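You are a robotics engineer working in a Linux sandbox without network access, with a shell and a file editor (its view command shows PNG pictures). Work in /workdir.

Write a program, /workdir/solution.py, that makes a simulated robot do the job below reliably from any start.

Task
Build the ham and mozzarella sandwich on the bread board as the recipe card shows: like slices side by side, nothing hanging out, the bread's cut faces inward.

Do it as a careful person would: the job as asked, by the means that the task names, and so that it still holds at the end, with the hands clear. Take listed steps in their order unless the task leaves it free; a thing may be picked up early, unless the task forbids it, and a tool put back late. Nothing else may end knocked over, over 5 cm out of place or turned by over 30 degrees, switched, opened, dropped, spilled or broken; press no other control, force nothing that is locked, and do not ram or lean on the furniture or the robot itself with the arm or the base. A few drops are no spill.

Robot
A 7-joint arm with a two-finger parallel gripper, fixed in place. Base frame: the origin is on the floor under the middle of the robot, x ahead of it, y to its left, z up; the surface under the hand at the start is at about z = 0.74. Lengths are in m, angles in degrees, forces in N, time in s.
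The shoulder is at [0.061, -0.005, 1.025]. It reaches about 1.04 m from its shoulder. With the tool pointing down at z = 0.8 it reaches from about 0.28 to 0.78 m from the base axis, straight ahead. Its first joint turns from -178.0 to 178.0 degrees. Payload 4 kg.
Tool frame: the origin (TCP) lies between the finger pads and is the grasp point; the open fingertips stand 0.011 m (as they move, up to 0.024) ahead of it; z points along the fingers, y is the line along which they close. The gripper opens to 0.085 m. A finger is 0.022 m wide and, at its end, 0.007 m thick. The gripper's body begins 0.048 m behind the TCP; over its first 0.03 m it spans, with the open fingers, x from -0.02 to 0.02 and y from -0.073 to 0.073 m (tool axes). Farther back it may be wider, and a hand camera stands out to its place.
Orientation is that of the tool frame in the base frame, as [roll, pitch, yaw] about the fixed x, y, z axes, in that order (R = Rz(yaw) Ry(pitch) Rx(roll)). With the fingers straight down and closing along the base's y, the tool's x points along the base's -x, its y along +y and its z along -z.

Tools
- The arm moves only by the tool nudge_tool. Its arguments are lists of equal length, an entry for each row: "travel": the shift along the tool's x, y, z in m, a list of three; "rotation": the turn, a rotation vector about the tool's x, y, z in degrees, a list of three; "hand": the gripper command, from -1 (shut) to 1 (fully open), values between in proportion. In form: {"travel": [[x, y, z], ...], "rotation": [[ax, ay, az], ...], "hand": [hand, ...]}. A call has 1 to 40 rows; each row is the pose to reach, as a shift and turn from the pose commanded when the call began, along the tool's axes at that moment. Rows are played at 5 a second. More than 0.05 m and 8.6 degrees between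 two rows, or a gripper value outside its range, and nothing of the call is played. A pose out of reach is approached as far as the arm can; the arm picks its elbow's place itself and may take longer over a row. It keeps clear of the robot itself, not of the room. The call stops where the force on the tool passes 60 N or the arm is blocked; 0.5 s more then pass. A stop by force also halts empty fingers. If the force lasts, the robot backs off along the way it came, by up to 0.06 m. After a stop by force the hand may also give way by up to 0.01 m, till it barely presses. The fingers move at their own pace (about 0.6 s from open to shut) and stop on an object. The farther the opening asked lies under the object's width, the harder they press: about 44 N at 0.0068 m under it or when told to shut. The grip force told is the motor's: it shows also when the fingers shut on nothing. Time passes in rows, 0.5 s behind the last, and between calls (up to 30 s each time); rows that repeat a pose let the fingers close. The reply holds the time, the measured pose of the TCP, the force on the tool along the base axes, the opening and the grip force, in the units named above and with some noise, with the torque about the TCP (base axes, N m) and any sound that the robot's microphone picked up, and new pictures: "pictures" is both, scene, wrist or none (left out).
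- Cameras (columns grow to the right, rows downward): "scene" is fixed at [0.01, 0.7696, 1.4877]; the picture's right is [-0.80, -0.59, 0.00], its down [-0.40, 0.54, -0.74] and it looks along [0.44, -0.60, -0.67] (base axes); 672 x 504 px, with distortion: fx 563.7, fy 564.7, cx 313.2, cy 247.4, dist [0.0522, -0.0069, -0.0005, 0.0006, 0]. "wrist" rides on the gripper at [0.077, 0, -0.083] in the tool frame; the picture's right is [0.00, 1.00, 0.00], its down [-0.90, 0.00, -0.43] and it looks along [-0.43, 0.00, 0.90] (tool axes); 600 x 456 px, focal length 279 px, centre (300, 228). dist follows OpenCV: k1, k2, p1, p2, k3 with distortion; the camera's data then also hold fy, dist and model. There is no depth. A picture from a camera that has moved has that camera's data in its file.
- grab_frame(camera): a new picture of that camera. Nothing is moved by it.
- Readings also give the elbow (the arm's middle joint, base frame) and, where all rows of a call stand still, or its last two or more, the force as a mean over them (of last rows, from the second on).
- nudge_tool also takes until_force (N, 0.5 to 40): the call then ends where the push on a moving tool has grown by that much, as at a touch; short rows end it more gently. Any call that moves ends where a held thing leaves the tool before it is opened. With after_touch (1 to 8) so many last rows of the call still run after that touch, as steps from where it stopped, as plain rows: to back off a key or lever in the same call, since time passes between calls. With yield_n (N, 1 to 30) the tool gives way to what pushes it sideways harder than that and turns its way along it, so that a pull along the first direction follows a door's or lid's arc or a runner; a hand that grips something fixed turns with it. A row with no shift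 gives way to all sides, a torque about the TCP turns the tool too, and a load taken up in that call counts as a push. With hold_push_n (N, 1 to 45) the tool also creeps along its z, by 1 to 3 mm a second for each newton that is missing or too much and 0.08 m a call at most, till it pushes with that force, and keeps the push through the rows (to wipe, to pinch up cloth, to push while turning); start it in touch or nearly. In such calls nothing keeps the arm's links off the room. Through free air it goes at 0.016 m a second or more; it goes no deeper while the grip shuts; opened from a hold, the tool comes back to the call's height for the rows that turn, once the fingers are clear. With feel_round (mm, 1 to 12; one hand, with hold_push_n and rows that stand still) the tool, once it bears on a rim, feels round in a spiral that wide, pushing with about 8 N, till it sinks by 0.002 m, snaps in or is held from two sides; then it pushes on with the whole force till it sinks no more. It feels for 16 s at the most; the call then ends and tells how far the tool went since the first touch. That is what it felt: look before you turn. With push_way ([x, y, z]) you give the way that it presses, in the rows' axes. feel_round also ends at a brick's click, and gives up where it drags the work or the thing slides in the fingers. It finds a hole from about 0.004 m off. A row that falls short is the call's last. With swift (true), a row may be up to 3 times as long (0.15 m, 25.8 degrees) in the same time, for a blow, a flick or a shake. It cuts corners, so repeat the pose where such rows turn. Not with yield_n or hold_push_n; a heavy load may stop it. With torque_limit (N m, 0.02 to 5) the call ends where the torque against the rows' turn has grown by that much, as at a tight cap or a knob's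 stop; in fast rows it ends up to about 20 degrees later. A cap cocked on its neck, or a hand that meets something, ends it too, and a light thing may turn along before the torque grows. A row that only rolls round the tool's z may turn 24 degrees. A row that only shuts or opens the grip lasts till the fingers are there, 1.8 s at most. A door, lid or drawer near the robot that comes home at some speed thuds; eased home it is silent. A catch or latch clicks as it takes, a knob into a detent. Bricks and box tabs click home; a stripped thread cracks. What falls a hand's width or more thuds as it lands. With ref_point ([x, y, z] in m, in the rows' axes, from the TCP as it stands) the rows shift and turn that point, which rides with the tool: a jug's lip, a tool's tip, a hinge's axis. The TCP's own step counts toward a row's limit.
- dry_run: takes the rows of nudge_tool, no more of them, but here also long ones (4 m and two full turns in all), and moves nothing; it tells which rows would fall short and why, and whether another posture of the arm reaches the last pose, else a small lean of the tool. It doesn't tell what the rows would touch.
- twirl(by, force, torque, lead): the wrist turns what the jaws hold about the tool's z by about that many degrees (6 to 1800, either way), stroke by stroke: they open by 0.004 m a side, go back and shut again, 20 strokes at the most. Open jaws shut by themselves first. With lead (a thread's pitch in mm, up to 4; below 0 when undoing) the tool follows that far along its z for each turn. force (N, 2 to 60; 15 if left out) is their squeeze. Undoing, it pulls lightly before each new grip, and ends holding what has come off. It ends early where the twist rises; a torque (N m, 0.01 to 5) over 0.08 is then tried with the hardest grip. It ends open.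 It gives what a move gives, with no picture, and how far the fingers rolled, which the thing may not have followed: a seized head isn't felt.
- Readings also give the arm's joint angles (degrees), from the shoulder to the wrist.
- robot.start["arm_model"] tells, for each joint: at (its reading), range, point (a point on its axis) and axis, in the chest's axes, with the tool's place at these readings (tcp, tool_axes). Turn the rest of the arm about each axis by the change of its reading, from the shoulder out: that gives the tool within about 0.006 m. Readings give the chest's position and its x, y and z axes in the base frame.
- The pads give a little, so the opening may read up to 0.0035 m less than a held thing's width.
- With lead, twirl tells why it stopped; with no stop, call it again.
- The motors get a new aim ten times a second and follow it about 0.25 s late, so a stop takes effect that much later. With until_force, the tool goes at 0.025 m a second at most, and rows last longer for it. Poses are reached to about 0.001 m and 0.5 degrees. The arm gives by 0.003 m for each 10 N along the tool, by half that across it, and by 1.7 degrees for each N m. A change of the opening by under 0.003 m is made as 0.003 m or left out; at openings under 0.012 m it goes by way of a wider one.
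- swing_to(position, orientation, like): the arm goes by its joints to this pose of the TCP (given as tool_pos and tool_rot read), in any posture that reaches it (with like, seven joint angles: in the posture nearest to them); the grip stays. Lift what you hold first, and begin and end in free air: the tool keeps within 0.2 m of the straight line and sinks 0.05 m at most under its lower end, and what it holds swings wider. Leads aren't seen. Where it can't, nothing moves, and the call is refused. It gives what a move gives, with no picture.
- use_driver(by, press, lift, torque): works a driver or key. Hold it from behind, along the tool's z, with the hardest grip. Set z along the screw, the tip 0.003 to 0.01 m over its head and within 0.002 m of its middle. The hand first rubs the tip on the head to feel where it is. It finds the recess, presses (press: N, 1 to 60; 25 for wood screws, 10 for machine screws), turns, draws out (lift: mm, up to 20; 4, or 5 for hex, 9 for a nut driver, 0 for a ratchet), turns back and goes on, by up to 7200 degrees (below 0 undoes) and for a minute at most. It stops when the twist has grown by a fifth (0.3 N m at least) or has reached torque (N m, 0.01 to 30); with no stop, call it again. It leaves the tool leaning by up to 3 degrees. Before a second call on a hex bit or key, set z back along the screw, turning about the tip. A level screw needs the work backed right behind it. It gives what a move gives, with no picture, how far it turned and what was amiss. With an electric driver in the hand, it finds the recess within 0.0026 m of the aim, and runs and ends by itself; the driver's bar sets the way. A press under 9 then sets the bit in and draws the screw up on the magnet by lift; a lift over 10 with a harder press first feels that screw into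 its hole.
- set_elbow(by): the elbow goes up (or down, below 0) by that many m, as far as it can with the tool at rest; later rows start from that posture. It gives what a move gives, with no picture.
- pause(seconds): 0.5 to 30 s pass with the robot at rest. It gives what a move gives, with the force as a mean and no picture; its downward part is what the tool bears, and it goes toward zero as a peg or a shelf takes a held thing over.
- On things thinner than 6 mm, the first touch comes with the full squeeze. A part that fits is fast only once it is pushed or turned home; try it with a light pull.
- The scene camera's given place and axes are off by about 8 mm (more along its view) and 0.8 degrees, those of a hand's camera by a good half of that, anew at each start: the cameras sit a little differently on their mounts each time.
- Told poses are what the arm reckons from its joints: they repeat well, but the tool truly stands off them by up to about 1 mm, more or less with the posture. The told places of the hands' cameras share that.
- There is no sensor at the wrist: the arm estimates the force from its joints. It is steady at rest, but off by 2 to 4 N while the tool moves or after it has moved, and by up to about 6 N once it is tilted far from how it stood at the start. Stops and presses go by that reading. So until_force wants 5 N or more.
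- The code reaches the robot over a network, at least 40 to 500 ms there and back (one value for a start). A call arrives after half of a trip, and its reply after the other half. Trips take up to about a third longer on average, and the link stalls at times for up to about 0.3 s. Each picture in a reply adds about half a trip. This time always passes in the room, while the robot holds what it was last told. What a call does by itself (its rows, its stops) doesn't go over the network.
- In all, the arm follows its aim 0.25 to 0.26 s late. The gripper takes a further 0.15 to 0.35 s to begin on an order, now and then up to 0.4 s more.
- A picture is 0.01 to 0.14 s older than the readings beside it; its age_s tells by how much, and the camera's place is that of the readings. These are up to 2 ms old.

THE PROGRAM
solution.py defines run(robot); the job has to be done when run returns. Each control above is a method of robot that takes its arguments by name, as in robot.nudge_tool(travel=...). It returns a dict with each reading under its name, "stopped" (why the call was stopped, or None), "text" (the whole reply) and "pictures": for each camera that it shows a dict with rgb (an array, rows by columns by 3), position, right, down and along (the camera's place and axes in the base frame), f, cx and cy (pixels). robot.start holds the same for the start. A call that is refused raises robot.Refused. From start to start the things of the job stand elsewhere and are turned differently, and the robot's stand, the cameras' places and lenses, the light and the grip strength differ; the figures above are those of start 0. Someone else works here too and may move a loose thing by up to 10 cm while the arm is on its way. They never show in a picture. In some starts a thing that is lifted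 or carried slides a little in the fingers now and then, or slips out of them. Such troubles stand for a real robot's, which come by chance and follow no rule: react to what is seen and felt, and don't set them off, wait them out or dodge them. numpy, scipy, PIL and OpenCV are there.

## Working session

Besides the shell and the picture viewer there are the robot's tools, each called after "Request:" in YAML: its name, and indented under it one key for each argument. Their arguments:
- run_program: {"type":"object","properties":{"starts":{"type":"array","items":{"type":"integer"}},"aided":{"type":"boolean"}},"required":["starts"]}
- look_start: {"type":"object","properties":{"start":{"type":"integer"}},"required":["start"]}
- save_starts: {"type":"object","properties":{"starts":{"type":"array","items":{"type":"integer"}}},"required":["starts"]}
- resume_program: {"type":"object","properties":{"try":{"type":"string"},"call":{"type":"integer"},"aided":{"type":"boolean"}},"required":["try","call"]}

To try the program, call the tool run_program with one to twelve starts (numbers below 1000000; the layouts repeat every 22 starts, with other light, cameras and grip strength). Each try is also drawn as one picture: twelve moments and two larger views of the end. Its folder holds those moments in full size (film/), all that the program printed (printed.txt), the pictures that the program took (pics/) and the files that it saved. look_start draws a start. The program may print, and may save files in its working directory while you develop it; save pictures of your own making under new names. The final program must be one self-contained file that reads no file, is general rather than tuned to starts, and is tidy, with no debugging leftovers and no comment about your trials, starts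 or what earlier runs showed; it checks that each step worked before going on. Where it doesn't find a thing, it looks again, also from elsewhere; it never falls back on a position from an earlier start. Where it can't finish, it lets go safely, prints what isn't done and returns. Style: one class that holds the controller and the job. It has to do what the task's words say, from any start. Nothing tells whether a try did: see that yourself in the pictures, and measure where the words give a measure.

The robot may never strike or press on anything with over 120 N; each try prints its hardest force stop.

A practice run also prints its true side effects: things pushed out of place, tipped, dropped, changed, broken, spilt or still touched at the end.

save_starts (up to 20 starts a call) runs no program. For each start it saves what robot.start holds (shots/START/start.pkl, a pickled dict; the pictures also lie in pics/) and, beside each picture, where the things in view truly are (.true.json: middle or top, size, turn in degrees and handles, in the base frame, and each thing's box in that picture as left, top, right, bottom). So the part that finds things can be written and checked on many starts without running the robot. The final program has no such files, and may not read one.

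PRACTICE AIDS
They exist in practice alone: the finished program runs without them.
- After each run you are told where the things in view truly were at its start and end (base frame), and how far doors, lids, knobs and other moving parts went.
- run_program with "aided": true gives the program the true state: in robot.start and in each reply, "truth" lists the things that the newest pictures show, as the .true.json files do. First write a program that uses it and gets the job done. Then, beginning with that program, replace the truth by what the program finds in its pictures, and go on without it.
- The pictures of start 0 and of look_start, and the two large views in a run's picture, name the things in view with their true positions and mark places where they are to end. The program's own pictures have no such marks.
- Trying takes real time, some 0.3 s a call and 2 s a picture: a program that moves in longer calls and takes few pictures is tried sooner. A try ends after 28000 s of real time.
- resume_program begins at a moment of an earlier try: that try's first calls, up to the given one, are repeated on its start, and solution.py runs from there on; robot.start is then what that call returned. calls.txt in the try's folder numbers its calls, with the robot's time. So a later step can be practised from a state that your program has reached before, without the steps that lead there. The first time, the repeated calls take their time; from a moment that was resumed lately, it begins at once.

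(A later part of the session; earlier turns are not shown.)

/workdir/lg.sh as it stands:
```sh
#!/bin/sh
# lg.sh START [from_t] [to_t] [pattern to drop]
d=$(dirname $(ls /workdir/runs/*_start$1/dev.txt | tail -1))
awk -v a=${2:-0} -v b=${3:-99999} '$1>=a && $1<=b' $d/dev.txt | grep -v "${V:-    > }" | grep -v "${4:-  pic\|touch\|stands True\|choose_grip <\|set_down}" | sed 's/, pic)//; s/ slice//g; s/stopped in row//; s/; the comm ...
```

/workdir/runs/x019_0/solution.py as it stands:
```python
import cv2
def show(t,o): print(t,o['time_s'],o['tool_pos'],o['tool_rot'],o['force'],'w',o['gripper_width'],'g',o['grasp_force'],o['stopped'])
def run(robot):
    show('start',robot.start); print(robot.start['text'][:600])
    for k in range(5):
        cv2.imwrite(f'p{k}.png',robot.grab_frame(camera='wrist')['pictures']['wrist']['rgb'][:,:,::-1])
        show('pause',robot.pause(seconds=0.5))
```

View /workdir/my/c.png

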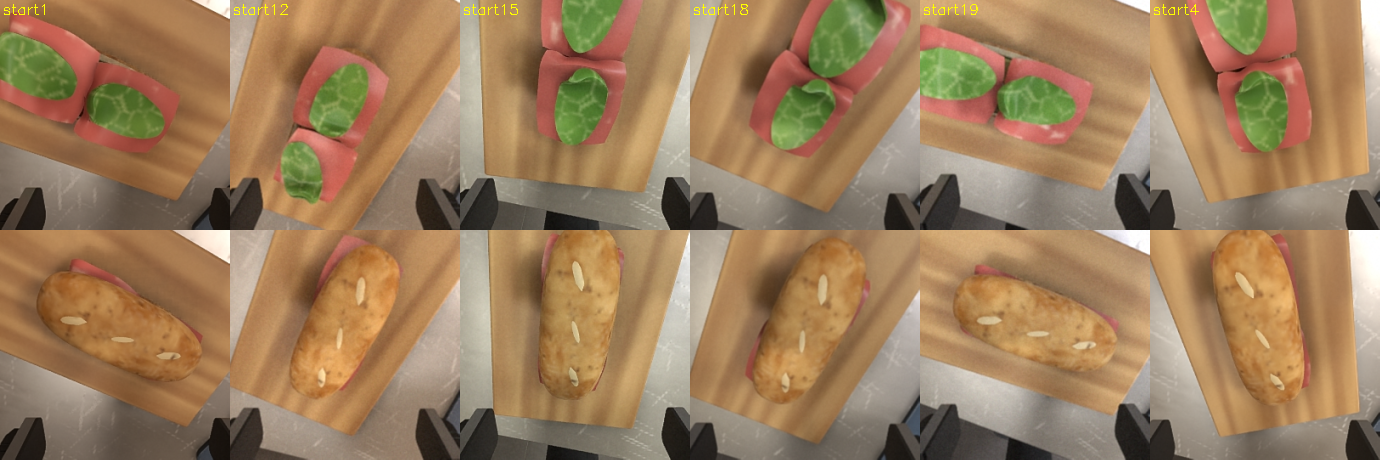

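```bash
cd /workdir; V=zzz ./lg.sh 1 214 300 "  pic\|hand<view\|descend\|stands" | cut -c1-140 | head -62; V=zzz ./lg.sh 1 670 690 "  pic\|descend"| cut -c1-140;  V=zzz ./lg.sh 19 518 536 "  pic\|descend" | cut -c1-140
```

```text
 214.4 > move<view<locate 9 miss [ .9 -.5 .9] F -1.4 cmd 85.0 w 85.2 g .0
 214.4 locate (<tomato [ .449 -.0531] yaw -0 base .7433 fit 1.00 | true-[-0. 1.1] yaw 0 z .748 tilt 0> w .0852 g .0 F -1.4
 214.4 choose_grip <G [ .449 -.0531] h -8 t 0 s 0> w .0852 g .0 F -1.4
 216.5 > move<lower_around<advance 3 miss [-.1 -.7 -.9] F -.7 cmd 66.0 w 66.4 g .0
 220.7 > move<touch<lower_around 2 miss [-.6 .3 -.3] F -1.0 cmd 66.0 w 66.4 g .1
 222.0 > touch<lower_around<advance 2 miss [ .3 -.1 2. ] F 3.4 cmd 66.0 w 66.4 g .1
 223.2 > rise<touch<lower_around 2 miss [ 0. -.1 -1.9] F -1.0 cmd 66.0 w 66.4 g .0
 223.2 touch .7435 w .0664 g .0 F -1.0
 223.2 lower_around (<G [ .449 -.0533] h -8 t 0 s 0>, .7435) w .0664 g .0 F -1.0
 224.4 > move<close_on<advance 2 miss [.1 .3 .2] F -1.2 cmd 66.0 w 66.4 g .2
 226.5 > hand<close_on<advance 4 miss [-.4 -.4 .3] F -.5 cmd 47.0 w 47.6 g 1.4
 229.2 squeeze 1.2667 w .048 g 1.1 F -.6
 229.2 close_on True w .048 g 1.1 F -.6
 231.7 > move<carry<advance 4 miss [.5 .1 0. ] F -2.3 cmd 47.0 w 47.6 g .1
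 231.7 STOP move<carry<advance 4: left the tool [.4495, -.0532, .7985] [1.1, -.1, -2.3] .0476 .1
 232.9 > move<carry<advance 2 miss [.5 .1 0. ] F -2.2 cmd 47.0 w 46.8 g .1
 236.2 squeeze .0667 w .0468 g .1 F -2.2
 236.2 in_hand None w .0468 g .1 z .7773 true-[-.4 .2] yaw 0 z .748 tilt 0
 236.2 give_back > ()
 238.9 squeeze .0667 w .0468 g .0 F -2.1
 241.0 > hand<give_back<carry 4 miss [0. 0. 0.] F -2.1 cmd 85.0 w 85.2 g .1
 242.4 > move<view<locate 3 miss [-1. .3 .2] F -1.7 cmd 85.0 w 85.2 g .1
 242.4 locate (<tomato [ .4498 -.0541] yaw -0 base .7433 fit 1.00 | true-[-.8 1.1] yaw 0 z .748 tilt 0> w .0852 g .1 F -1.7
 242.4 choose_grip <G [ .4498 -.0541] h -38 t 0 s 0> w .0852 g .1 F -1.7
 245.1 > move<lower_around<advance 6 miss [ .6 -0. -.8] F .5 cmd 66.0 w 66.4 g .1
 249.2 > move<touch<lower_around 2 miss [-.3 -.1 .5] F -.3 cmd 66.0 w 66.4 g .1
 250.4 > touch<lower_around<advance 2 miss [-.2 0. 1.7] F 6.8 cmd 66.0 w 67.2 g 1.6
 251.7 > rise<touch<lower_around 2 miss [-.1 0. -1.5] F 3.4 cmd 66.0 w 66.4 g .5
 251.7 touch .7432 w .0664 g .5 F 3.4
 251.7 lower_around (<G [ .4495 -.0545] h -38 t 0 s 0>, .7432) w .0664 g .5 F 3.4
 252.9 > move<close_on<advance 2 miss [-.2 -.3 -.5] F -1.2 cmd 66.0 w 66.4 g .1
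 255.0 > hand<close_on<advance 4 miss [-.1 -.1 .2] F -.5 cmd 46.0 w 47.2 g .8
 257.7 squeeze 1.2667 w .0472 g 1.6 F -.4
 257.7 close_on True w .0472 g 1.6 F -.4
 260.0 > move<carry<advance 4 miss [ .8 .6 -.1] F -1.1 cmd 46.0 w 46.0 g .2
 260.0 STOP move<carry<advance 4: left the tool [.4503, -.0539, .7986] [-1.4, -.3, -1.1] .046 .2
 261.2 > move<carry<advance 2 miss [-.4 0. 0. ] F -1.3 cmd 46.0 w 46.0 g .1
 264.5 squeeze .0667 w .046 g .1 F -1.4
 264.5 in_hand None w .046 g .1 z .7773 true-[-1. 1.] yaw 0 z .748 tilt 0
 264.5 give_back > ()
 267.2 squeeze .0667 w .046 g .0 F -1.4
 269.3 > hand<give_back<carry 4 miss [0. .1 0. ] F -1.5 cmd 85.0 w 84.8 g .1
 271.2 > move<view<locate 5 miss [.5 .3 0. ] F -1.6 cmd 85.0 w 84.8 g .0
 271.2 locate (<tomato [ .4498 -.0543] yaw -0 base .7433 fit 1.00 | true-[-.8 1.3] yaw 0 z .748 tilt 0> w .0848 g .0 F -1.6
 271.2 choose_grip <G [ .4498 -.0543] h 22 t 0 s 0> w .0848 g .0 F -1.6
 271.2 drag > (<tomato [ .4498 -.0543] yaw -0 base .7433 fit 1.00 | true-[-.8 1.3] yaw 0 z .748 tilt 0>)
 273.4 > move<view<drag 4 miss [-.2 -1.1 .2] F -.7 cmd 85.0 w 84.8 g .2
 276.1 > move<drag<advance 5 miss [-.6 .7 -.7] F -.1 cmd 18.0 w 18.0 g .0
 279.3 > move<touch<drag 2 miss [ .2 -0. -.1] F -.3 cmd 18.0 w 18.0 g .0
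 280.6 > touch<drag<advance 2 miss [-.1 .2 1.1] F .7 cmd 18.0 w 18.0 g .4
 281.9 > rise<touch<drag 2 miss [-.5 -.1 -.8] F .3 cmd 18.0 w 18.0 g .1
 281.9 touch .7506 w .018 g .1 F .3
 283.1 > rise<drag<advance 2 miss [.4 .1 1.1] F 2.2 cmd 18.0 w 18.0 g .1
 285.0 > move<drag<advance 5 miss [-.2 -1.2 .1] F 4.2 cmd 18.0 w 18.4 g .7
 286.6 > rise<drag<advance 3 miss [-.1 .6 -1.7] F -1.9 cmd 18.0 w 18.0 g .2
 290.5 > move<view<locate 3 miss [.3 0. .4] F -1.3 cmd 85.0 w 85.2 g .1
 290.5 locate (<tomato [ .4527 -.0475] yaw 0 base .7433 fit 1.00 | true-[-.7 1.5] yaw 0 z .748 tilt 0> w .0852 g .1 F -1.3
 290.5 choose_grip <G [ .4527 -.0475] h -7 t 0 s 0> w .0852 g .1 F -1.3
 292.7 > move<lower_around<advance 3 miss [-.5 -.5 -.3] F -1.4 cmd 66.0 w 66.4 g .0
 296.8 > move<touch<lower_around 2 miss [.4 .4 .4] F .1 cmd 66.0 w 66.4 g .0
 298.0 > touch<lower_around<advance 2 miss [-0. .2 2.1] F 2.6 cmd 66.0 w 66.4 g .2
 299.2 > rise<touch<lower_around 2 miss [-.1 0. -2. ] F -1.3 cmd 66.0 w 66.4 g .3
 670.1 > move<lower_around<advance 10 miss [ .9 -.1 -.1] F -.6 cmd 74.0 w 74.0 g .1
 674.3 > move<touch<lower_around 2 miss [-.4 -.1 .2] F .8 cmd 74.0 w 74.0 g .0
 675.5 > touch<lower_around<advance 2 miss [-0. .1 1.3] F 3.7 cmd 74.0 w 74.4 g 1.8
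 676.8 > rise<touch<lower_around 2 miss [ .1 .1 -1.2] F 3.0 cmd 74.0 w 74.4 g .5
 676.8 touch .7429 w .0744 g .5 F 3.0
 676.8 lower_around (<G [.5309 .5283] h 111 t 0 s 0>, .7429) w .0744 g .5 F 3.0
 678.0 > move<close_on<advance 2 miss [-.1 -.1 -.6] F -1.4 cmd 74.0 w 74.0 g .0
 680.2 > hand<close_on<advance 4 miss [.1 .1 .4] F -1.1 cmd 52.0 w 52.8 g 1.8
 683.0 squeeze 1.9333 w .0532 g 2.3 F -.8
 683.0 close_on True w .0532 g 2.3 F -.8
 684.7 > move<carry<advance 4 miss [ .3 -0. -.9] F .9 cmd 52.0 w 52.0 g .0
 684.7 STOP move<carry<advance 4: left the tool [.5312, .5283, .7972] [.0, -.6, .9] .052 .0
 685.9 > move<carry<advance 2 miss [.2 .1 .3] F .6 cmd 52.0 w 52.0 g .1
 689.2 squeeze .0667 w .052 g .0 F .6
 689.2 in_hand None w .052 g .0 z .7778 true-[-.9 1.5] yaw 0 z .756 tilt 0
 689.2 give_back > ()
 521.1 > move<touch<lower_around 2 miss [.2 .4 .4] F .0 cmd 74.0 w 74.3 g .2
 522.2 > touch<lower_around<advance 2 miss [.1 .3 1.7] F 4.3 cmd 74.0 w 74.3 g .4
 523.2 > rise<touch<lower_around 2 miss [-.2 -.4 -1.7] F 3.8 cmd 74.0 w 74.3 g .9
 523.2 touch .7439 w .0743 g .9 F 3.8
 523.2 lower_around (<G [.4968 .556 ] h 81 t 0 s 0>, .7439) w .0743 g .9 F 3.8
 524.3 > move<close_on<advance 2 miss [-.1 .1 -.9] F 2.2 cmd 74.0 w 74.3 g .0
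 525.4 > move<close_on<advance 2 miss [-.4 -.1 .5] F 1.5 cmd 74.0 w 74.3 g .0
 527.3 > hand<close_on<advance 4 miss [.3 .2 .5] F 2.1 cmd 52.0 w 53.1 g 1.9
 529.7 squeeze 2.0333 w .0531 g 2.2 F 2.4
 529.7 close_on True w .0531 g 2.2 F 2.4
 531.6 > move<carry<advance 4 miss [-.3 -1.1 -1.4] F .0 cmd 52.0 w 56.5 g .7
 531.6 STOP move<carry<advance 4: left the tool [.4965, .5549, .7973] [-.9, .1, .0] .0565 .7
 532.7 > move<carry<advance 2 miss [-.1 .1 .1] F 1.3 cmd 52.0 w 52.1 g .0
 535.4 squeeze .0000 w .0521 g .0 F 1.2
 535.4 in_hand None w .0521 g .0 z .7784 true-[-.1 -.3] yaw -0 z .756 tilt 0
 535.4 give_back > ()
```

```bash
cd /workdir; cat mk.sh; ./mk.sh final; wc -l solution.py; sed -n 1,330p solution.py
```

```text
#!/bin/sh
cd /workdir; if [ "$1" = final ]; then cp src/sol.py solution.py; else cat src/sol.py src/dev.py > solution.py; fi; python3 -c "import solution"
893 solution.py
"""Builds the ham and mozzarella sandwich of the recipe card on the bread board.

The hand camera finds every piece by its colour and outline. Each piece is gripped lightly, carried low, set on its
seat and then looked at again; what does not lie on its seat is fetched and laid anew. A heading is the direction of
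the tool's x over the table, and a tilt leans the fingers that way to reach farther.
"""
import math
from collections import Counter, namedtuple

import cv2
import numpy as np
from scipy.optimize import least_squares
from scipy.spatial.transform import Rotation

BOARD, BOTTOM, COURGETTE, TOMATO = 'bread board', 'roll bottom', 'courgette slice', 'tomato slice'
MOZZARELLA, HAM, ROCKET, TOP = 'mozzarella slice', 'ham slice', 'rocket leaf', 'roll top'
SHEETS = (HAM, ROCKET)

# The recipe card from the board up: each piece and how far along the roll it lies from the middle.
RECIPE = ((BOTTOM, 0), (COURGETTE, 0), (TOMATO, 0.029), (TOMATO, 0.029), (MOZZARELLA, 0.029), (MOZZARELLA, 0.029),
          (HAM, 0.031), (HAM, 0.031), (ROCKET, 0.032), (ROCKET, 0.032), (TOP, 0))

# An outline is a superellipse, given at some (height, size) slices; the contrast is the colour step across it.
Look = namedtuple('Look', 'length width power slices hue saturation value contrast rough')
LOOKS = {
    BOARD: Look(0.280, 0.180, 24, ((0, 1), (0.016, 1)), (22, 42), (0.25, 0.62), 0.3, (1, 0, -1), 0.003),
    BOTTOM: Look(0.136, 0.0573, 2.7, ((0.018, 1),), (35, 62), (0.09, 0.32), 0.3, (-0.4, 0, 1), 0.0015),
    COURGETTE: Look(0.1222, 0.0463, 2.75, ((0.007, 1),), (45, 68), (0.26, 0.65), 0.25, (0.6, 0.4, 0), 0.0015),
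    TOMATO: Look(0.0492, 0.0492, 2, ((0, 1), (0.008, 1)), (-35, 23), (0.15, 1), 0.25, (1, -1, 0), 0.0015),
    MOZZARELLA: Look(0.0515, 0.0515, 2, ((0.001, 1), (0.008, 1)), (-60, 300), (0, 0.14), 0.38, (0.2, 0.2, 0.5), 0.003),
    HAM: Look(0.0725, 0.0623, 6, ((0.0015, 1),), (-25, 14), (0.15, 0.66), 0.3, (0.7, -1.2, 0.5), 0.003),
    ROCKET: Look(0.0682, 0.0368, 2.1, ((0.0015, 1),), (76, 140), (0.15, 0.95), 0.08, (-0.6, 1.1, -0.5), 0.003),
    TOP: Look(0.145, 0.061, 2.8, ((0.003, 1), (0.011, 0.97), (0.017, 0.86), (0.022, 0.6)), (20, 43), (0.3, 0.85),
              0.2, (0.6, 0, -1.2), 0.002),
}

# The openings around and on a piece, by how much a grip is tightened, the fingertips' height over its underside, the
# most tilt it can be carried with, and how far off its seat (m, degrees) it may lie.
Handling = namedtuple('Handling', 'height wide narrow notch tips tilt off askew')
HANDLING = {
    BOTTOM: Handling(0.018, 0.072, 0.053, 0.001, 0.0075, 20, 0.030, 20),
    COURGETTE: Handling(0.007, 0.062, 0.0469, 0.0003, 0.001, 28, 0.005, 5),
    TOMATO: Handling(0.008, 0.066, 0.047, 0.001, 0.001, 20, 0.005, 90),
    MOZZARELLA: Handling(0.0085, 0.066, 0.0482, 0.001, 0.001, 20, 0.005, 90),
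    HAM: Handling(0.002, 0.028, 0, 0, 0, 0, 0.014, 90),
    ROCKET: Handling(0.003, 0.028, 0, 0, 0, 0, 0.014, 35),
    TOP: Handling(0.025, 0.074, 0.052, 0.001, 0.0015, 0, 0.005, 5),
}

Picture = namedtuple('Picture', 'rgb hsv glare edges free position axes focal centre')
Sighting = namedtuple('Sighting', 'name xy yaw base narrowed fit', defaults=(1, 0))
Grip = namedtuple('Grip', 'xy heading tilt side')

SHOULDER = np.array([0.06, 0, 1.025])
WRIST, REACH, WRIST_TURN = 0.3095, 0.716, 150
OPEN, FINGER = 0.085, 0.011
TABLE, PLATTER_FLOOR, BOARD_HEIGHT = 0.74, 0.004, 0.016
# A sheet is pinched this far in from its end, and then hangs this far down.
PINCH, FLAP = 0.010, 0.056
TRIES = 12


class SandwichMaker:
    def __init__(self, robot):
        self.robot = robot
        self.reply = robot.start
        self.opening = OPEN
        self.white = None
        self.mount = np.zeros(6)
        self.table = TABLE
        self.board = None
        self.roll = None
        self.spots = {name: [] for name in LOOKS}
        self.laid = []
        self.tries = Counter()
        self.layings = Counter()
        self.failed = []
        self.reviewed = False
        self.holding = None
        self.lost_at = None

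    # Geometry

    @staticmethod
    def way(angle):
        return np.array([math.cos(math.radians(angle)), math.sin(math.radians(angle))])

    @staticmethod
    def bearing(vector):
        return math.degrees(math.atan2(vector[1], vector[0]))

    @staticmethod
    def nearest(angle, other, period=180):
        """The angle's equivalent that is nearest to the other angle."""
        return other + (angle - other + period / 2) % period - period / 2

    @staticmethod
    def attitude(heading, tilt):
        return Rotation.from_euler('ZXY', [heading, 180, tilt], degrees=True)

    @staticmethod
    def tip(opening):
        """How far the fingertips stand ahead of the TCP."""
        return math.sqrt(0.0575 ** 2 - (opening / 2 - 0.0057) ** 2) - 0.0335

    @staticmethod
    def outline(look, count=72):
        """Evenly spaced points round a piece, in its own frame, and their outward normals."""
        angle = np.linspace(0, 2 * math.pi, 721)
        rays = np.c_[np.cos(angle), np.sin(angle)]
        half = np.array([look.length, look.width]) / 2
        dense = rays / (np.abs(rays / half) ** look.power).sum(1, keepdims=True) ** (1 / look.power)
        arc = np.r_[0, np.cumsum(np.linalg.norm(np.diff(dense, axis=0), axis=1))]
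        points = dense[np.searchsorted(arc, np.linspace(0, arc[-1], count, endpoint=False))]
        normals = np.sign(points) * np.abs(points / half) ** (look.power - 1) / half
        return points, normals / np.linalg.norm(normals, axis=1, keepdims=True)

    def azimuth(self, point):
        return self.bearing(point[:2] - SHOULDER[:2])

    def put(self, points, xy, yaw):
        """Points of a frame at xy, turned by yaw, in the base frame."""
        c, s = self.way(yaw)
        return points @ np.array([[c, s], [-s, c]]) + xy

    def local(self, points, thing):
        return self.put(points - thing.xy, 0, -thing.yaw)

    def covers(self, thing, points, margin=0.0):
        look = LOOKS[thing.name]
        return (np.abs(self.local(points, thing)) < np.array([look.length, look.width]) / 2 + margin).all()

    def over(self, grip, z, opening):
        """The TCP that has the fingertips over the grip's place, with their lowest corner at z."""
        tips = np.r_[grip.xy, z + FINGER * math.sin(math.radians(grip.tilt))]
        return tips - self.attitude(grip.heading, grip.tilt).apply([0, 0, self.tip(opening)])

    def overreach(self, tcp, rotation):
        """How much too far out from the shoulder a pose lies."""
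        wrist = tcp - rotation.apply([0, 0, WRIST]) - SHOULDER
        return np.linalg.norm(wrist[:2]) - math.sqrt(REACH ** 2 - wrist[2] ** 2)

    def stance(self, grip, z, most):
        """The grip with the least tilt, up to the most, that reaches down to z; None if there is none."""
        for tilt in range(grip.tilt, most + 1, 2):
            grip = grip._replace(tilt=tilt)
            if self.overreach(self.over(grip, z, 0), self.attitude(grip.heading, tilt)) < 0:
                return grip
        return None

    # Moving

    def pose(self):
        return np.array(self.reply['tool_pos']), Rotation.from_euler('xyz', self.reply['tool_rot'], degrees=True)

    def play(self, rows, **options):
        """Plays rows of (TCP, rotation, opening); tells whether they ran to their end."""
        tcp, rotation = self.pose()
        back = rotation.inv()
        self.reply = self.robot.nudge_tool(
            travel=[back.apply(row[0] - tcp).tolist() for row in rows],
            rotation=[(back * row[1]).as_rotvec(degrees=True).tolist() for row in rows],
            hand=[2 * row[2] / OPEN - 1 for row in rows], **options)
        self.opening = rows[-1][2]
        stopped = self.reply['stopped']
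        if stopped and 'left the tool' in stopped:
            self.lost_at = self.pose()[0][:2]
        elif stopped and not options:
            raise RuntimeError(f'the arm was {stopped}')
        return not stopped

    def path(self, goal, heading, tilt, step):
        """Rows from here to a pose that stay within reach and keep the wrist off its end stop."""
        start, rotation = self.pose()
        ahead = rotation.apply([1, 0, 0])
        first = np.r_[start, self.nearest(self.bearing(ahead), self.azimuth(start), 360),
                      math.degrees(math.asin(ahead[2]))]
        change = np.r_[goal, self.nearest(heading, self.azimuth(goal), 360), tilt] - first
        count = math.ceil(max(np.linalg.norm(change[:3]) / step, np.linalg.norm(change[3:]) / 7.5, 1))
        rows = []
        for pose in first + np.outer(np.arange(1, count + 1) / count, change):
            tcp, rotation = pose[:3], self.attitude(*pose[3:])
            inward = SHOULDER - tcp + rotation.apply([0, 0, WRIST])
            tcp[:2] += self.way(self.bearing(inward)) * max(self.overreach(tcp, rotation) - 0.013, 0)
            rows.append((tcp, rotation, self.opening))
        return rows

    def move(self, grip, z, step=0.035, within=0.004):
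        """Brings the fingertips over the grip's place at height z, or as near as the arm reaches."""
        goal = self.over(grip, z, self.opening)
        for _ in range(8):
            rows = self.path(goal, grip.heading, grip.tilt, step)
            whole = self.play((rows + rows[-1:])[:24])
            tcp, rotation = self.pose()
            miss = np.abs(tcp - rows[-1][0]).max()
            if whole and miss < within and (rotation.inv() * rows[-1][1]).magnitude() < 0.02:
                return
            within += 0.0003
        raise RuntimeError('the arm does not get where it is sent')

    def rise(self, by, step=0.015):
        tcp, rotation = self.pose()
        count = math.ceil(abs(by) / step)
        self.play([(tcp + [0, 0, by * min(row + 1, count) / count], rotation, self.opening)
                   for row in range(count + 1)])

    def hand(self, opening):
        for _ in range(3):
            if self.play([(*self.pose(), opening)] * 4) and abs(self.reply['gripper_width'] - opening) < 0.005:
                return

    def squeeze(self):
        """Waits until the jaws, which may swing on a soft piece, are at rest; returns their mean force."""
        readings = []
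        for _ in range(12):
            readings = readings[-2:] + [(self.reply['gripper_width'], self.reply['grasp_force'])]
            if len(readings) == 3 and np.ptp(readings, 0)[0] < 0.0009:
                break
            self.reply = self.robot.pause(seconds=0.5)
        return np.mean(readings, 0)[1]

    def descend(self, grip, z):
        """Lowers the fingertips gently to z; returns how far short of it they met something."""
        goal, unloaded = self.over(grip, z, self.opening), self.reply['force'][2]
        for _ in range(3):
            rows = self.path(goal, grip.heading, grip.tilt, 0.005)
            # The force estimate may also jump in free air; a real touch still pushes once the arm has stopped.
            if self.play(rows + rows[-1:], until_force=7) or self.reply['force'][2] > unloaded + 3.5:
                break
        return self.pose()[0][2] - goal[2]

    def touch(self, grip, z):
        """Rests the fingertips on a surface that is expected at z; returns its height."""
        short = self.descend(grip, z + 0.003)
        if short > 0.002:
            return z + 0.003 + short
        self.move(grip, z + 0.003, within=0.0007)
        for depth in z - np.arange(0.0018, 0.016, 0.0016):
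            goal = self.over(grip, depth, self.opening)
            self.play([(goal, self.attitude(grip.heading, grip.tilt), self.opening)] * 2)
            short = self.pose()[0][2] - goal[2]
            if short > 0.0008:
                self.rise(short)
                return depth + short
        raise RuntimeError('the fingers find no surface under them')

    # Seeing

    def snap(self):
        frame = self.robot.grab_frame(camera='wrist')['pictures']['wrist']
        return self.develop(frame, *self.pose(), self.reply['gripper_width'])

    def develop(self, frame, tcp, rotation, opening):
        """Balances a frame's colours on the steel table, marks its edges and masks the gripper."""
        rgb = frame['rgb'].astype(np.float32) / 255
        if self.white is None:
            low, high = rgb.min(2), rgb.max(2)
            steel = rgb[(low > 0.35) & (high < 0.96) & (high < 1.3 * low)]
            self.white = np.median(steel / steel[:, 1:2], 0)
        rgb = rgb / self.white
        soft = cv2.GaussianBlur(rgb, (0, 0), 0.9)
        hsv = cv2.cvtColor(soft, cv2.COLOR_RGB2HSV)
        hsv[..., 0] = (hsv[..., 0] + 60) % 360 - 60
        slope = np.hypot(cv2.Sobel(soft, -1, 1, 0), cv2.Sobel(soft, -1, 0, 1)).max(2) / 8 / (hsv[..., 2] + 0.15)
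        picture = Picture(cv2.GaussianBlur(rgb, (0, 0), 0.6), hsv, np.median(frame['rgb'], 2) > 240,
                          np.clip((slope - 0.02) / 0.04, 0, 1), np.ones_like(slope), np.array(frame['position']),
                          np.array([frame['right'], frame['down'], frame['along']]), frame['f'],
                          np.array([frame['cx'], frame['cy']]))
        pad, tip = opening / 2, self.tip(opening)
        finger = [(0.012, pad - 0.0005, tip + 0.001), (0.012, pad + 0.009, tip + 0.001),
                  (0.014, pad + 0.016, tip - 0.012), (0.014, pad - 0.0005, tip - 0.04), (0.016, pad + 0.02, tip - 0.04)]
        knuckle = [(0.02, pad + 0.022, tip - 0.036), (0.02, pad, tip - 0.038), (0.02, 0.075, -0.055),
                   (0.02, 0.005, -0.055)]
        palm = [(0.04, 0.04, -0.06), (0.04, 0, -0.06)]
        for part in map(np.array, (finger, knuckle, palm)):
            for side in (-1, 1):
                corners = np.vstack([part * [1, side, 1], part * [-1, side, 1]])
                pixels = self.project(picture, tcp + rotation.apply(corners))
                cv2.fillConvexPoly(picture.free, cv2.convexHull(np.int32(pixels)), 0)
        return picture

    def camera(self, picture, mount=None):
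        """The camera's place and axes, corrected for how it sits on its mount."""
        mount = self.mount if mount is None else mount
        return picture.position + mount[:3] @ picture.axes, Rotation.from_rotvec(mount[3:]).as_matrix() @ picture.axes

    def project(self, picture, points, mount=None):
        position, axes = self.camera(picture, mount)
        local = (points - position) @ axes.T
        return local[..., :2] / np.maximum(local[..., 2:], 1e-3) * picture.focal + picture.centre

    def sample(self, picture, layer, xy, z):
        """A layer of the picture where it shows these points; zero outside of the picture."""
        points = np.dstack([xy.reshape(len(xy), -1, 2), np.broadcast_to(z, xy.shape[:-1]).reshape(len(xy), -1)])
        pixels = np.float32(np.clip(self.project(picture, points), -9, 9999))
        return cv2.remap(layer, pixels, None, cv2.INTER_LINEAR).reshape(xy.shape[:-1] + layer.shape[2:])

    @staticmethod
    def coloured(picture, look):
        """Where a picture has a thing's colour; a pale thing may also be washed out by glare."""
        low, high = (look.hue[0], look.saturation[0], look.value), (look.hue[1], look.saturation[1], 9)
        return ((cv2.inRange(picture.hsv, low, high) > 0) | picture.glare & (look.saturation[0] < 0.1)) * picture.free

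    def share(self, picture, name, xy, z):
        """The part of these points, as far as they are in view, that has the colour of the named thing."""
        colour = self.sample(picture, self.coloured(picture, LOOKS[name]), xy, z)
        return colour.sum() / max(self.sample(picture, picture.free, xy, z).sum(), 1)

    def trace(self, picture, guess, span=0.006):
        """Fits a thing's outline to the picture's edges near a guess; None where the thing is not there."""
        look, xy, yaw, scale = LOOKS[guess.name], guess.xy, guess.yaw, 1.0
        eye = self.camera(picture)[0]
        shape, outward = self.outline(look._replace(width=look.width * guess.narrowed))
        heights, sizes = np.array(look.slices).T + [[guess.base], [0]]
        each = np.arange(len(shape))
        stiffness = np.diag([1e-3, 1e-3, 1e-4 if look.length > look.width else 1, 1e-4])
        for reach in (span, span, 0.6 * span, look.rough + 0.001):
            normals = self.put(outward, 0, yaw)
            rings = np.array([self.put(shape * size * scale, xy, yaw) for size in sizes])
            rim = (((rings - eye[:2]) * normals).sum(2) / (eye[2] - heights)[:, None]).argmax(0)
            points, steps = rings[rim, each], np.linspace(-1, 1, 41) * (reach + 0.001)
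            probes = [points[:, None] + normals[:, None] * (steps[:, None] + side) for side in (-0.0007, 0.0007)]
            inner, outer = (self.sample(picture, picture.rgb, probe, heights[rim, None]) for probe in probes)
            free = np.all([self.sample(picture, picture.free, probe, heights[rim, None]) > 0.99 for probe in probes], 0)
            change = (inner - outer) / (inner.max(2, keepdims=True) + 0.15)
            edge = free * (np.maximum(change @ look.contrast, 0) + 0.15 * np.linalg.norm(change, axis=2))
            best = (edge * (1 - 0.6 * (steps / steps[-1]) ** 2)).argmax(1)
            strength, apart = edge[each, best], np.abs(steps - steps[best, None])
            peak = np.maximum(edge - 0.6 * strength[:, None], 0) * (apart < 0.0013) + 1e-9 * (apart == 0)
            offset = (peak * steps).sum(1) / peak.sum(1)
```

```bash
cd /workdir; sed -n 330,620p src/sol.py
```

```text
            offset = (peak * steps).sum(1) / peak.sum(1)
            seen = free[:, 14:27].all(1)
            weight = clear = seen * np.clip(strength / 0.08, 0, 1)
            arm = points - xy
            lever = np.c_[normals, arm[:, 0] * normals[:, 1] - arm[:, 1] * normals[:, 0], (arm * normals).sum(1)]
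            for _ in range(6):
                step = np.linalg.solve(lever.T * weight @ lever + stiffness, lever.T * weight @ offset)
                miss = offset - lever @ step
                weight = clear / (1 + (2 * miss / look.rough) ** 2)
            xy, yaw, scale = xy + step[:2], yaw + math.degrees(step[2]), scale * (1 + step[3])
        fit = (clear * (np.abs(miss) < look.rough)).sum() / max(seen.sum(), 1)
        inside = self.put(np.vstack([shape * size for size in (0.3, 0.6, 0.85)]), xy, yaw)
        colour = self.share(picture, guess.name, inside, heights[-1])
        if fit < 0.55 or seen.mean() < 0.4 or abs(scale - 1) > 0.14 or colour < 0.4:
            return None
        return guess._replace(xy=xy, yaw=yaw, fit=fit * min(seen.mean() / 0.75, 1))

    def search(self, picture, name, centre, radius, base):
        """The things of that name that lie at height base within a radius of the centre, the clearest first."""
        look = LOOKS[name]
        cell = look.width / 22 + 0.0005
        margin = int((look.length / 2 + 0.008) / cell) + 1
        count = int(radius / cell) + margin
        grid = np.dstack(np.meshgrid(*(middle + np.arange(-count, count + 1) * cell for middle in centre)))
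        coloured = self.coloured(picture, look)
        layers = [self.sample(picture, layer, grid, base + look.slices[len(look.slices) // 2][0])
                  for layer in (coloured, picture.free, coloured * picture.hsv[..., 1])]
        yaws = range(0, 180, 10 if look.length > look.width else 180)
        shape, outward = self.outline(look)
        scores = []
        for yaw in yaws:
            body, ring = np.zeros((2, 2 * margin + 1, 2 * margin + 1), np.float32)
            for mask, points in ((body, shape), (ring, shape + outward * 0.007)):
                cv2.fillConvexPoly(mask, np.int32(np.round(self.put(points, 0, yaw) / cell + margin)), 1)
            (inside, seen, depth), (around, seen_around, depth_around) = (
                [cv2.matchTemplate(layer, mask / mask.sum(), cv2.TM_CCORR) for layer in layers]
                for mask in (body, ring - body))
            # The same colour round about counts against a match, unless it is paler there, like wood under crust.
            deeper = np.clip(depth / np.maximum(inside, 0.01) - depth_around / np.maximum(around, 0.01), 0, 0.15)
            scores.append(inside / np.maximum(seen, 0.7) - (0.7 - 4.5 * deeper) * around / np.maximum(seen_around, 0.3))
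        score, turn = np.max(scores, 0), np.argmax(scores, 0)
        found = []
        for _ in range(8):
            row, column = np.unravel_index(score.argmax(), score.shape)
            if score[row, column] < 0.4:
                break
            guess = Sighting(name, grid[row + margin, column + margin], yaws[turn[row, column]], base)
            sighting = self.trace(picture, guess, 0.003 + 1.5 * cell)
            if sighting and sighting.fit > 0.68:
                found.append(sighting)
            cv2.circle(score, (int(column), int(row)), int(0.7 * look.width / cell), 0, -1)
        found.sort(key=lambda sighting: -sighting.fit)
        return [sighting for rank, sighting in enumerate(found)
                if all(np.linalg.norm(sighting.xy - clearer.xy) > 0.6 * look.width for clearer in found[:rank])]

    def clutter(self, picture, piece):
        """A layer that marks the rims and things around a piece, and in part what is hidden."""
        look = LOOKS[piece.name]
        shape, outward = self.outline(look)
        margin = 0.008 if piece.name in (BOTTOM, COURGETTE) else 0.004
        border = self.put(shape + outward * margin, piece.xy, piece.yaw)
        hull = np.vstack([np.c_[border, np.full(len(border), piece.base + z)] for z in (0, look.slices[-1][0])])
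        layer = np.where(picture.free > 0, picture.edges, np.float32(0.1))
        return cv2.fillConvexPoly(layer, cv2.convexHull(np.int32(self.project(picture, hull))), 0)

    # Finding things

    def level(self):
        """The height at which the next piece of the recipe is to lie."""
        below = {piece.name for piece in self.laid} - {name for name, _ in RECIPE[len(self.laid):]}
        return self.table + BOARD_HEIGHT + sum(HANDLING[name].height for name in below)

    def on_stack(self, xy):
        return bool(self.laid) and self.covers(self.roll, xy, 0.003)

    def support(self, xy):
        """The height at which a loose piece would lie at that place."""
        if self.on_stack(xy):
            return self.level()
        return self.table + (BOARD_HEIGHT if self.board and self.covers(self.board, xy) else PLATTER_FLOOR)

    def scan(self, picture, name, centre, radius):
        """The things of that name near a place that are not yet part of the sandwich."""
        if name == BOARD:
            return self.search(picture, name, centre, radius, self.table)
        bases = {self.table + PLATTER_FLOOR, self.table + BOARD_HEIGHT, self.level()}
        return [piece for base in bases for piece in self.search(picture, name, centre, radius, base)
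                if abs(self.support(piece.xy) - base) < 0.001
                and all(other.name != name or np.linalg.norm(other.xy - piece.xy) > 0.02 for other in self.laid)]

    def view(self, spot, height, turn=0, tilt=0):
        """A picture of a spot with the fingertips that high over the table."""
        heading = self.azimuth(spot) + turn
        grip = Grip(spot - 0.025 * self.way(heading), heading, tilt, 0)
        z = max(self.table + height, self.level() + 0.075 if self.laid and self.near_stack(spot) else 0)
        if self.opening < OPEN:
            self.hand(OPEN)
        self.move(grip if tilt else self.stance(grip, z, 26) or grip._replace(tilt=26), z)
        return self.snap()

    def survey(self, wanted, turn=90):
        """Sweeps the table for the wanted things; keeps the places that more than one view agrees on."""
        seen = {name: [] for name in wanted}
        azimuths = np.arange(-39, 60, 13)
        for azimuth in azimuths if self.azimuth(self.pose()[0]) < 10 else azimuths[::-1]:
            spot = SHOULDER[:2] + (0.56 if turn else 0.5) * self.way(azimuth)
            picture = self.view(spot, 0.28, turn, 25)
            for name in wanted:
                for thing in self.scan(picture, name, spot, 0.36):
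                    same = [group for group in seen[name] if np.linalg.norm(group[0].xy - thing.xy) < 0.03]
                    if same:
                        same[0].append(thing)
                    else:
                        seen[name].append([thing])
        for name in wanted:
            groups = sorted(seen[name], key=lambda group: -sum(thing.fit for thing in group))
            self.spots[name] += [np.mean([thing.xy for thing in group], 0) for group in groups if len(group) > 1]

    def locate(self, name):
        """Finds a thing where it was last seen, or else anywhere; returns it and the picture that shows it."""
        spots = self.spots[name]
        views = ((0.26, 0, 25), (0.26, 90, 25)) if name == BOARD else ((0.09, 0), (0.15, 70))
        for turn in (None, 90, 0, -90):
            if turn is not None:
                self.survey([name], turn)
            while spots:
                for view in views:
                    picture = self.view(spots[0], *view)
                    found = self.scan(picture, name, spots[0], 0.13)
                    clear = any(thing.fit > 0.8 and self.on_stack(thing.xy) for thing in found)
                    if name in SHEETS and self.on_stack(spots[0]) and not clear and self.lies_rumpled(picture):
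                        return self.seat(), picture
                    if found:
                        thing = min(found, key=lambda thing: np.linalg.norm(thing.xy - spots[0]))
                        spots[0] = thing.xy
                        return thing, picture
                spots.pop(0)
        raise RuntimeError(f'no {name} is to be found')

    def calibrate(self):
        """Learns how the hand camera sits on its mount, from views of the small slices from all sides."""
        marks = [(name, xy) for name in (TOMATO, MOZZARELLA, HAM, ROCKET) for xy in self.spots[name][:2]]
        middle, base = np.median([xy for _, xy in marks], 0), self.table + PLATTER_FLOOR
        seen = []
        for view in ((0.28, 90, 25), (0.18, 100), (0.18, 10), (0.18, -80), (0.12, -20)):
            picture = self.view(middle, *view)
            for index, (name, xy) in enumerate(marks):
                for piece in self.search(picture, name, xy, 0.02, base)[:1]:
                    z = base + np.mean(LOOKS[name].slices, 0)[0]
                    seen.append((picture, index, z, self.project(picture, np.r_[piece.xy, z])))

        def misses(values):
            places = values[6:].reshape(-1, 2)
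            return np.concatenate([self.project(picture, np.r_[places[index], z], values[:6]) - pixel
                                   for picture, index, z, pixel in seen] + [values[:6] / 0.025])

        start = np.r_[self.mount, np.ravel([xy for _, xy in marks])]
        result = least_squares(misses, start, loss='soft_l1', f_scale=0.4, x_scale=0.001)
        if len(seen) < 12 or np.median(np.abs(result.fun)) > 1:
            return False
        self.mount = result.x[:6]
        return True

    def find_board(self):
        """Finds the board; until the roll lies on it, plans the roll along its middle, within reach."""
        self.board, _ = self.locate(BOARD)
        if not self.laid:
            ends = self.put(np.array([[0.06, 0], [-0.06, 0]]), self.board.xy, self.board.yaw)
            excess = np.clip(np.linalg.norm(ends - SHOULDER[:2], axis=1).max() - 0.7, 0, 0.045)
            xy = self.board.xy - excess * self.way(self.azimuth(self.board.xy))
            self.roll = self.board._replace(name=BOTTOM, xy=xy)

    def prepare(self):
        """Looks over the table, feels its height on the board and calibrates the camera."""
        home = self.attitude(90, 0).as_euler('xyz', degrees=True).tolist()
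        self.reply = self.robot.swing_to(position=[0.52, 0, 1.04], orientation=home, like=[0, 25, 0, 85, 0, 70, 90])
        for turn in (90, 0, -90):
            missing = [name for name in LOOKS if not self.spots[name]]
            if missing:
                self.survey(missing, turn)
        missing = [name for name in LOOKS if not self.spots[name]]
        if missing:
            raise RuntimeError(f'no {" and no ".join(missing)} is to be found')
        self.find_board()
        grip = Grip(self.roll.xy, self.azimuth(self.roll.xy), 0, 0)
        self.move(grip, self.table + BOARD_HEIGHT + 0.03)
        self.table = self.touch(grip, self.table + BOARD_HEIGHT) - BOARD_HEIGHT
        self.rise(0.08, 0.04)
        if not self.calibrate():
            for name in (TOMATO, MOZZARELLA, HAM, ROCKET):
                self.spots[name].clear()
            self.survey([TOMATO, MOZZARELLA, HAM, ROCKET])
            if not self.calibrate():
                raise RuntimeError('the hand camera cannot be calibrated')
        self.find_board()

    # Handling the pieces

    def seat(self):
        """Where the next piece of the recipe is to lie; the second of two like slices goes beside the first."""
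        name, offset = RECIPE[len(self.laid)]
        if self.laid and self.laid[-1].name == name and self.local(self.laid[-1].xy, self.roll)[0] > 0:
            offset = -offset
        return Sighting(name, self.roll.xy + offset * self.way(self.roll.yaw), self.roll.yaw, self.level())

    def near_stack(self, xy):
        return np.linalg.norm(xy - self.roll.xy) < 0.17

    def headroom(self, xy):
        """The height at which a piece or the fingertips pass over everything near that place."""
        return max(self.table + 0.037, self.level() + 0.018 if self.near_stack(xy) else 0)

    def laying_grip(self, grip, seat):
        """The grip as it is when its piece lies on the seat. Like sheets have their pinched end the same way, so
        that the fingers let go of the second one over the smooth end of the first."""
        if seat.name not in SHEETS:
            return grip._replace(xy=seat.xy, heading=self.nearest(seat.yaw, self.azimuth(seat.xy)))
        return grip._replace(xy=seat.xy + (LOOKS[seat.name].length / 2 - PINCH) * self.way(seat.yaw),
                             heading=self.nearest(seat.yaw + 90 * grip.side, self.azimuth(seat.xy), 360))

    def grips(self, piece):
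        """The grips on a piece that the wrist can turn to, both here and at its seat."""
        look, azimuth = LOOKS[piece.name], self.azimuth(piece.xy)
        if piece.name in SHEETS:
            # A pinch on the stack's long side would tip the stack.
            yaw = self.nearest(piece.yaw, self.roll.yaw, 90) if self.on_stack(piece.xy) else piece.yaw
            options = [Grip(piece.xy + side * (look.length / 2 - PINCH) * self.way(heading - 90), heading, 0, side)
                       for heading in (yaw + 90, yaw - 90) for side in (1, -1)]
        elif look.length > look.width or self.on_stack(piece.xy):
            yaw = piece.yaw if look.length > look.width else self.roll.yaw
            options = [Grip(piece.xy, yaw + turn, 0, 0) for turn in (0, 180)]
        else:
            options = [Grip(piece.xy, azimuth + turn, 0, 0) for turn in range(-90, 90, 15)]
        return [grip for grip in options
                if all(abs(self.nearest(pose.heading - self.azimuth(pose.xy), 0, 360)) < WRIST_TURN
                       for pose in (grip, self.laying_grip(grip, self.seat())))]

    def footprints(self, grip, handling):
        """Points on the floor that the two fingers sweep as they close."""
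        across = np.linspace(handling.narrow / 2, handling.wide / 2 + 0.009, 12)
        points = np.dstack(np.meshgrid(np.linspace(-FINGER - 0.003, FINGER + 0.002, 14), np.r_[across, -across]))
        return self.put(points, grip.xy, grip.heading)

    def choose_grip(self, piece, picture):
        """The grip with the most room for the fingers and the least tilt; None if the piece lies too far out."""
        handling, clutter = HANDLING[piece.name], self.clutter(picture, piece)

        def cost(grip):
            tried = sum(np.linalg.norm(grip.xy - other.xy) < 0.005
                        and abs(self.nearest(grip.heading - other.heading, 0)) < 20 for other in self.failed)
            return (self.sample(picture, clutter, self.footprints(grip, handling), piece.base).mean() + 0.1 * tried
                    + grip.tilt / 300 + abs(self.nearest(grip.heading - self.azimuth(grip.xy), 0, 360)) / 3000)

        reached = [self.stance(grip, piece.base + handling.tips, handling.tilt) for grip in self.grips(piece)]
        return min(filter(None, reached), key=cost, default=None)

    def lower_around(self, piece, grip):
        """Sets the open fingers down at a piece; returns the grip and the height of what the piece lies on, or
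        None if the piece has moved or something is in the way."""
        handling = HANDLING[piece.name]
        hover = max(self.headroom(grip.xy), piece.base + handling.height + 0.008)
        self.opening = handling.wide
        self.move(grip, hover, within=0.001)
        picture = self.snap()
        again = self.trace(picture, piece)
        if again and np.linalg.norm(again.xy - piece.xy) < 0.004:
            grip = grip._replace(xy=grip.xy + again.xy - piece.xy)
        elif again or piece.name not in SHEETS or not self.stands(picture, piece):
            return None
        if piece.name == BOTTOM or self.on_stack(piece.xy):
            floor = piece.base + max(self.descend(grip, piece.base + handling.tips + 0.002) - 0.001, 0)
        else:
            floor = self.touch(grip, piece.base)
        if floor > piece.base + 0.002 + handling.height / 3:
            self.failed.append(grip)
            self.move(grip, hover, step=0.015)
            return None
        return grip, floor

    def close_on(self, piece, grip, floor):
        """Takes hold of the piece between the fingers; tells whether they feel it."""
        if piece.name in SHEETS:
            # One finger presses on the sheet and rucks its end up against the other.
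            self.rise(-0.0025)
            self.hand(0)
            return self.feels(piece.name)
        handling = HANDLING[piece.name]
        narrow = handling.narrow - handling.notch * bool(self.failed)
        growth = (self.tip(narrow) - self.tip(handling.wide)) * math.cos(math.radians(grip.tilt))
        self.move(grip, floor + handling.tips + growth, within=0.0007)
        if piece.name == COURGETTE:
```

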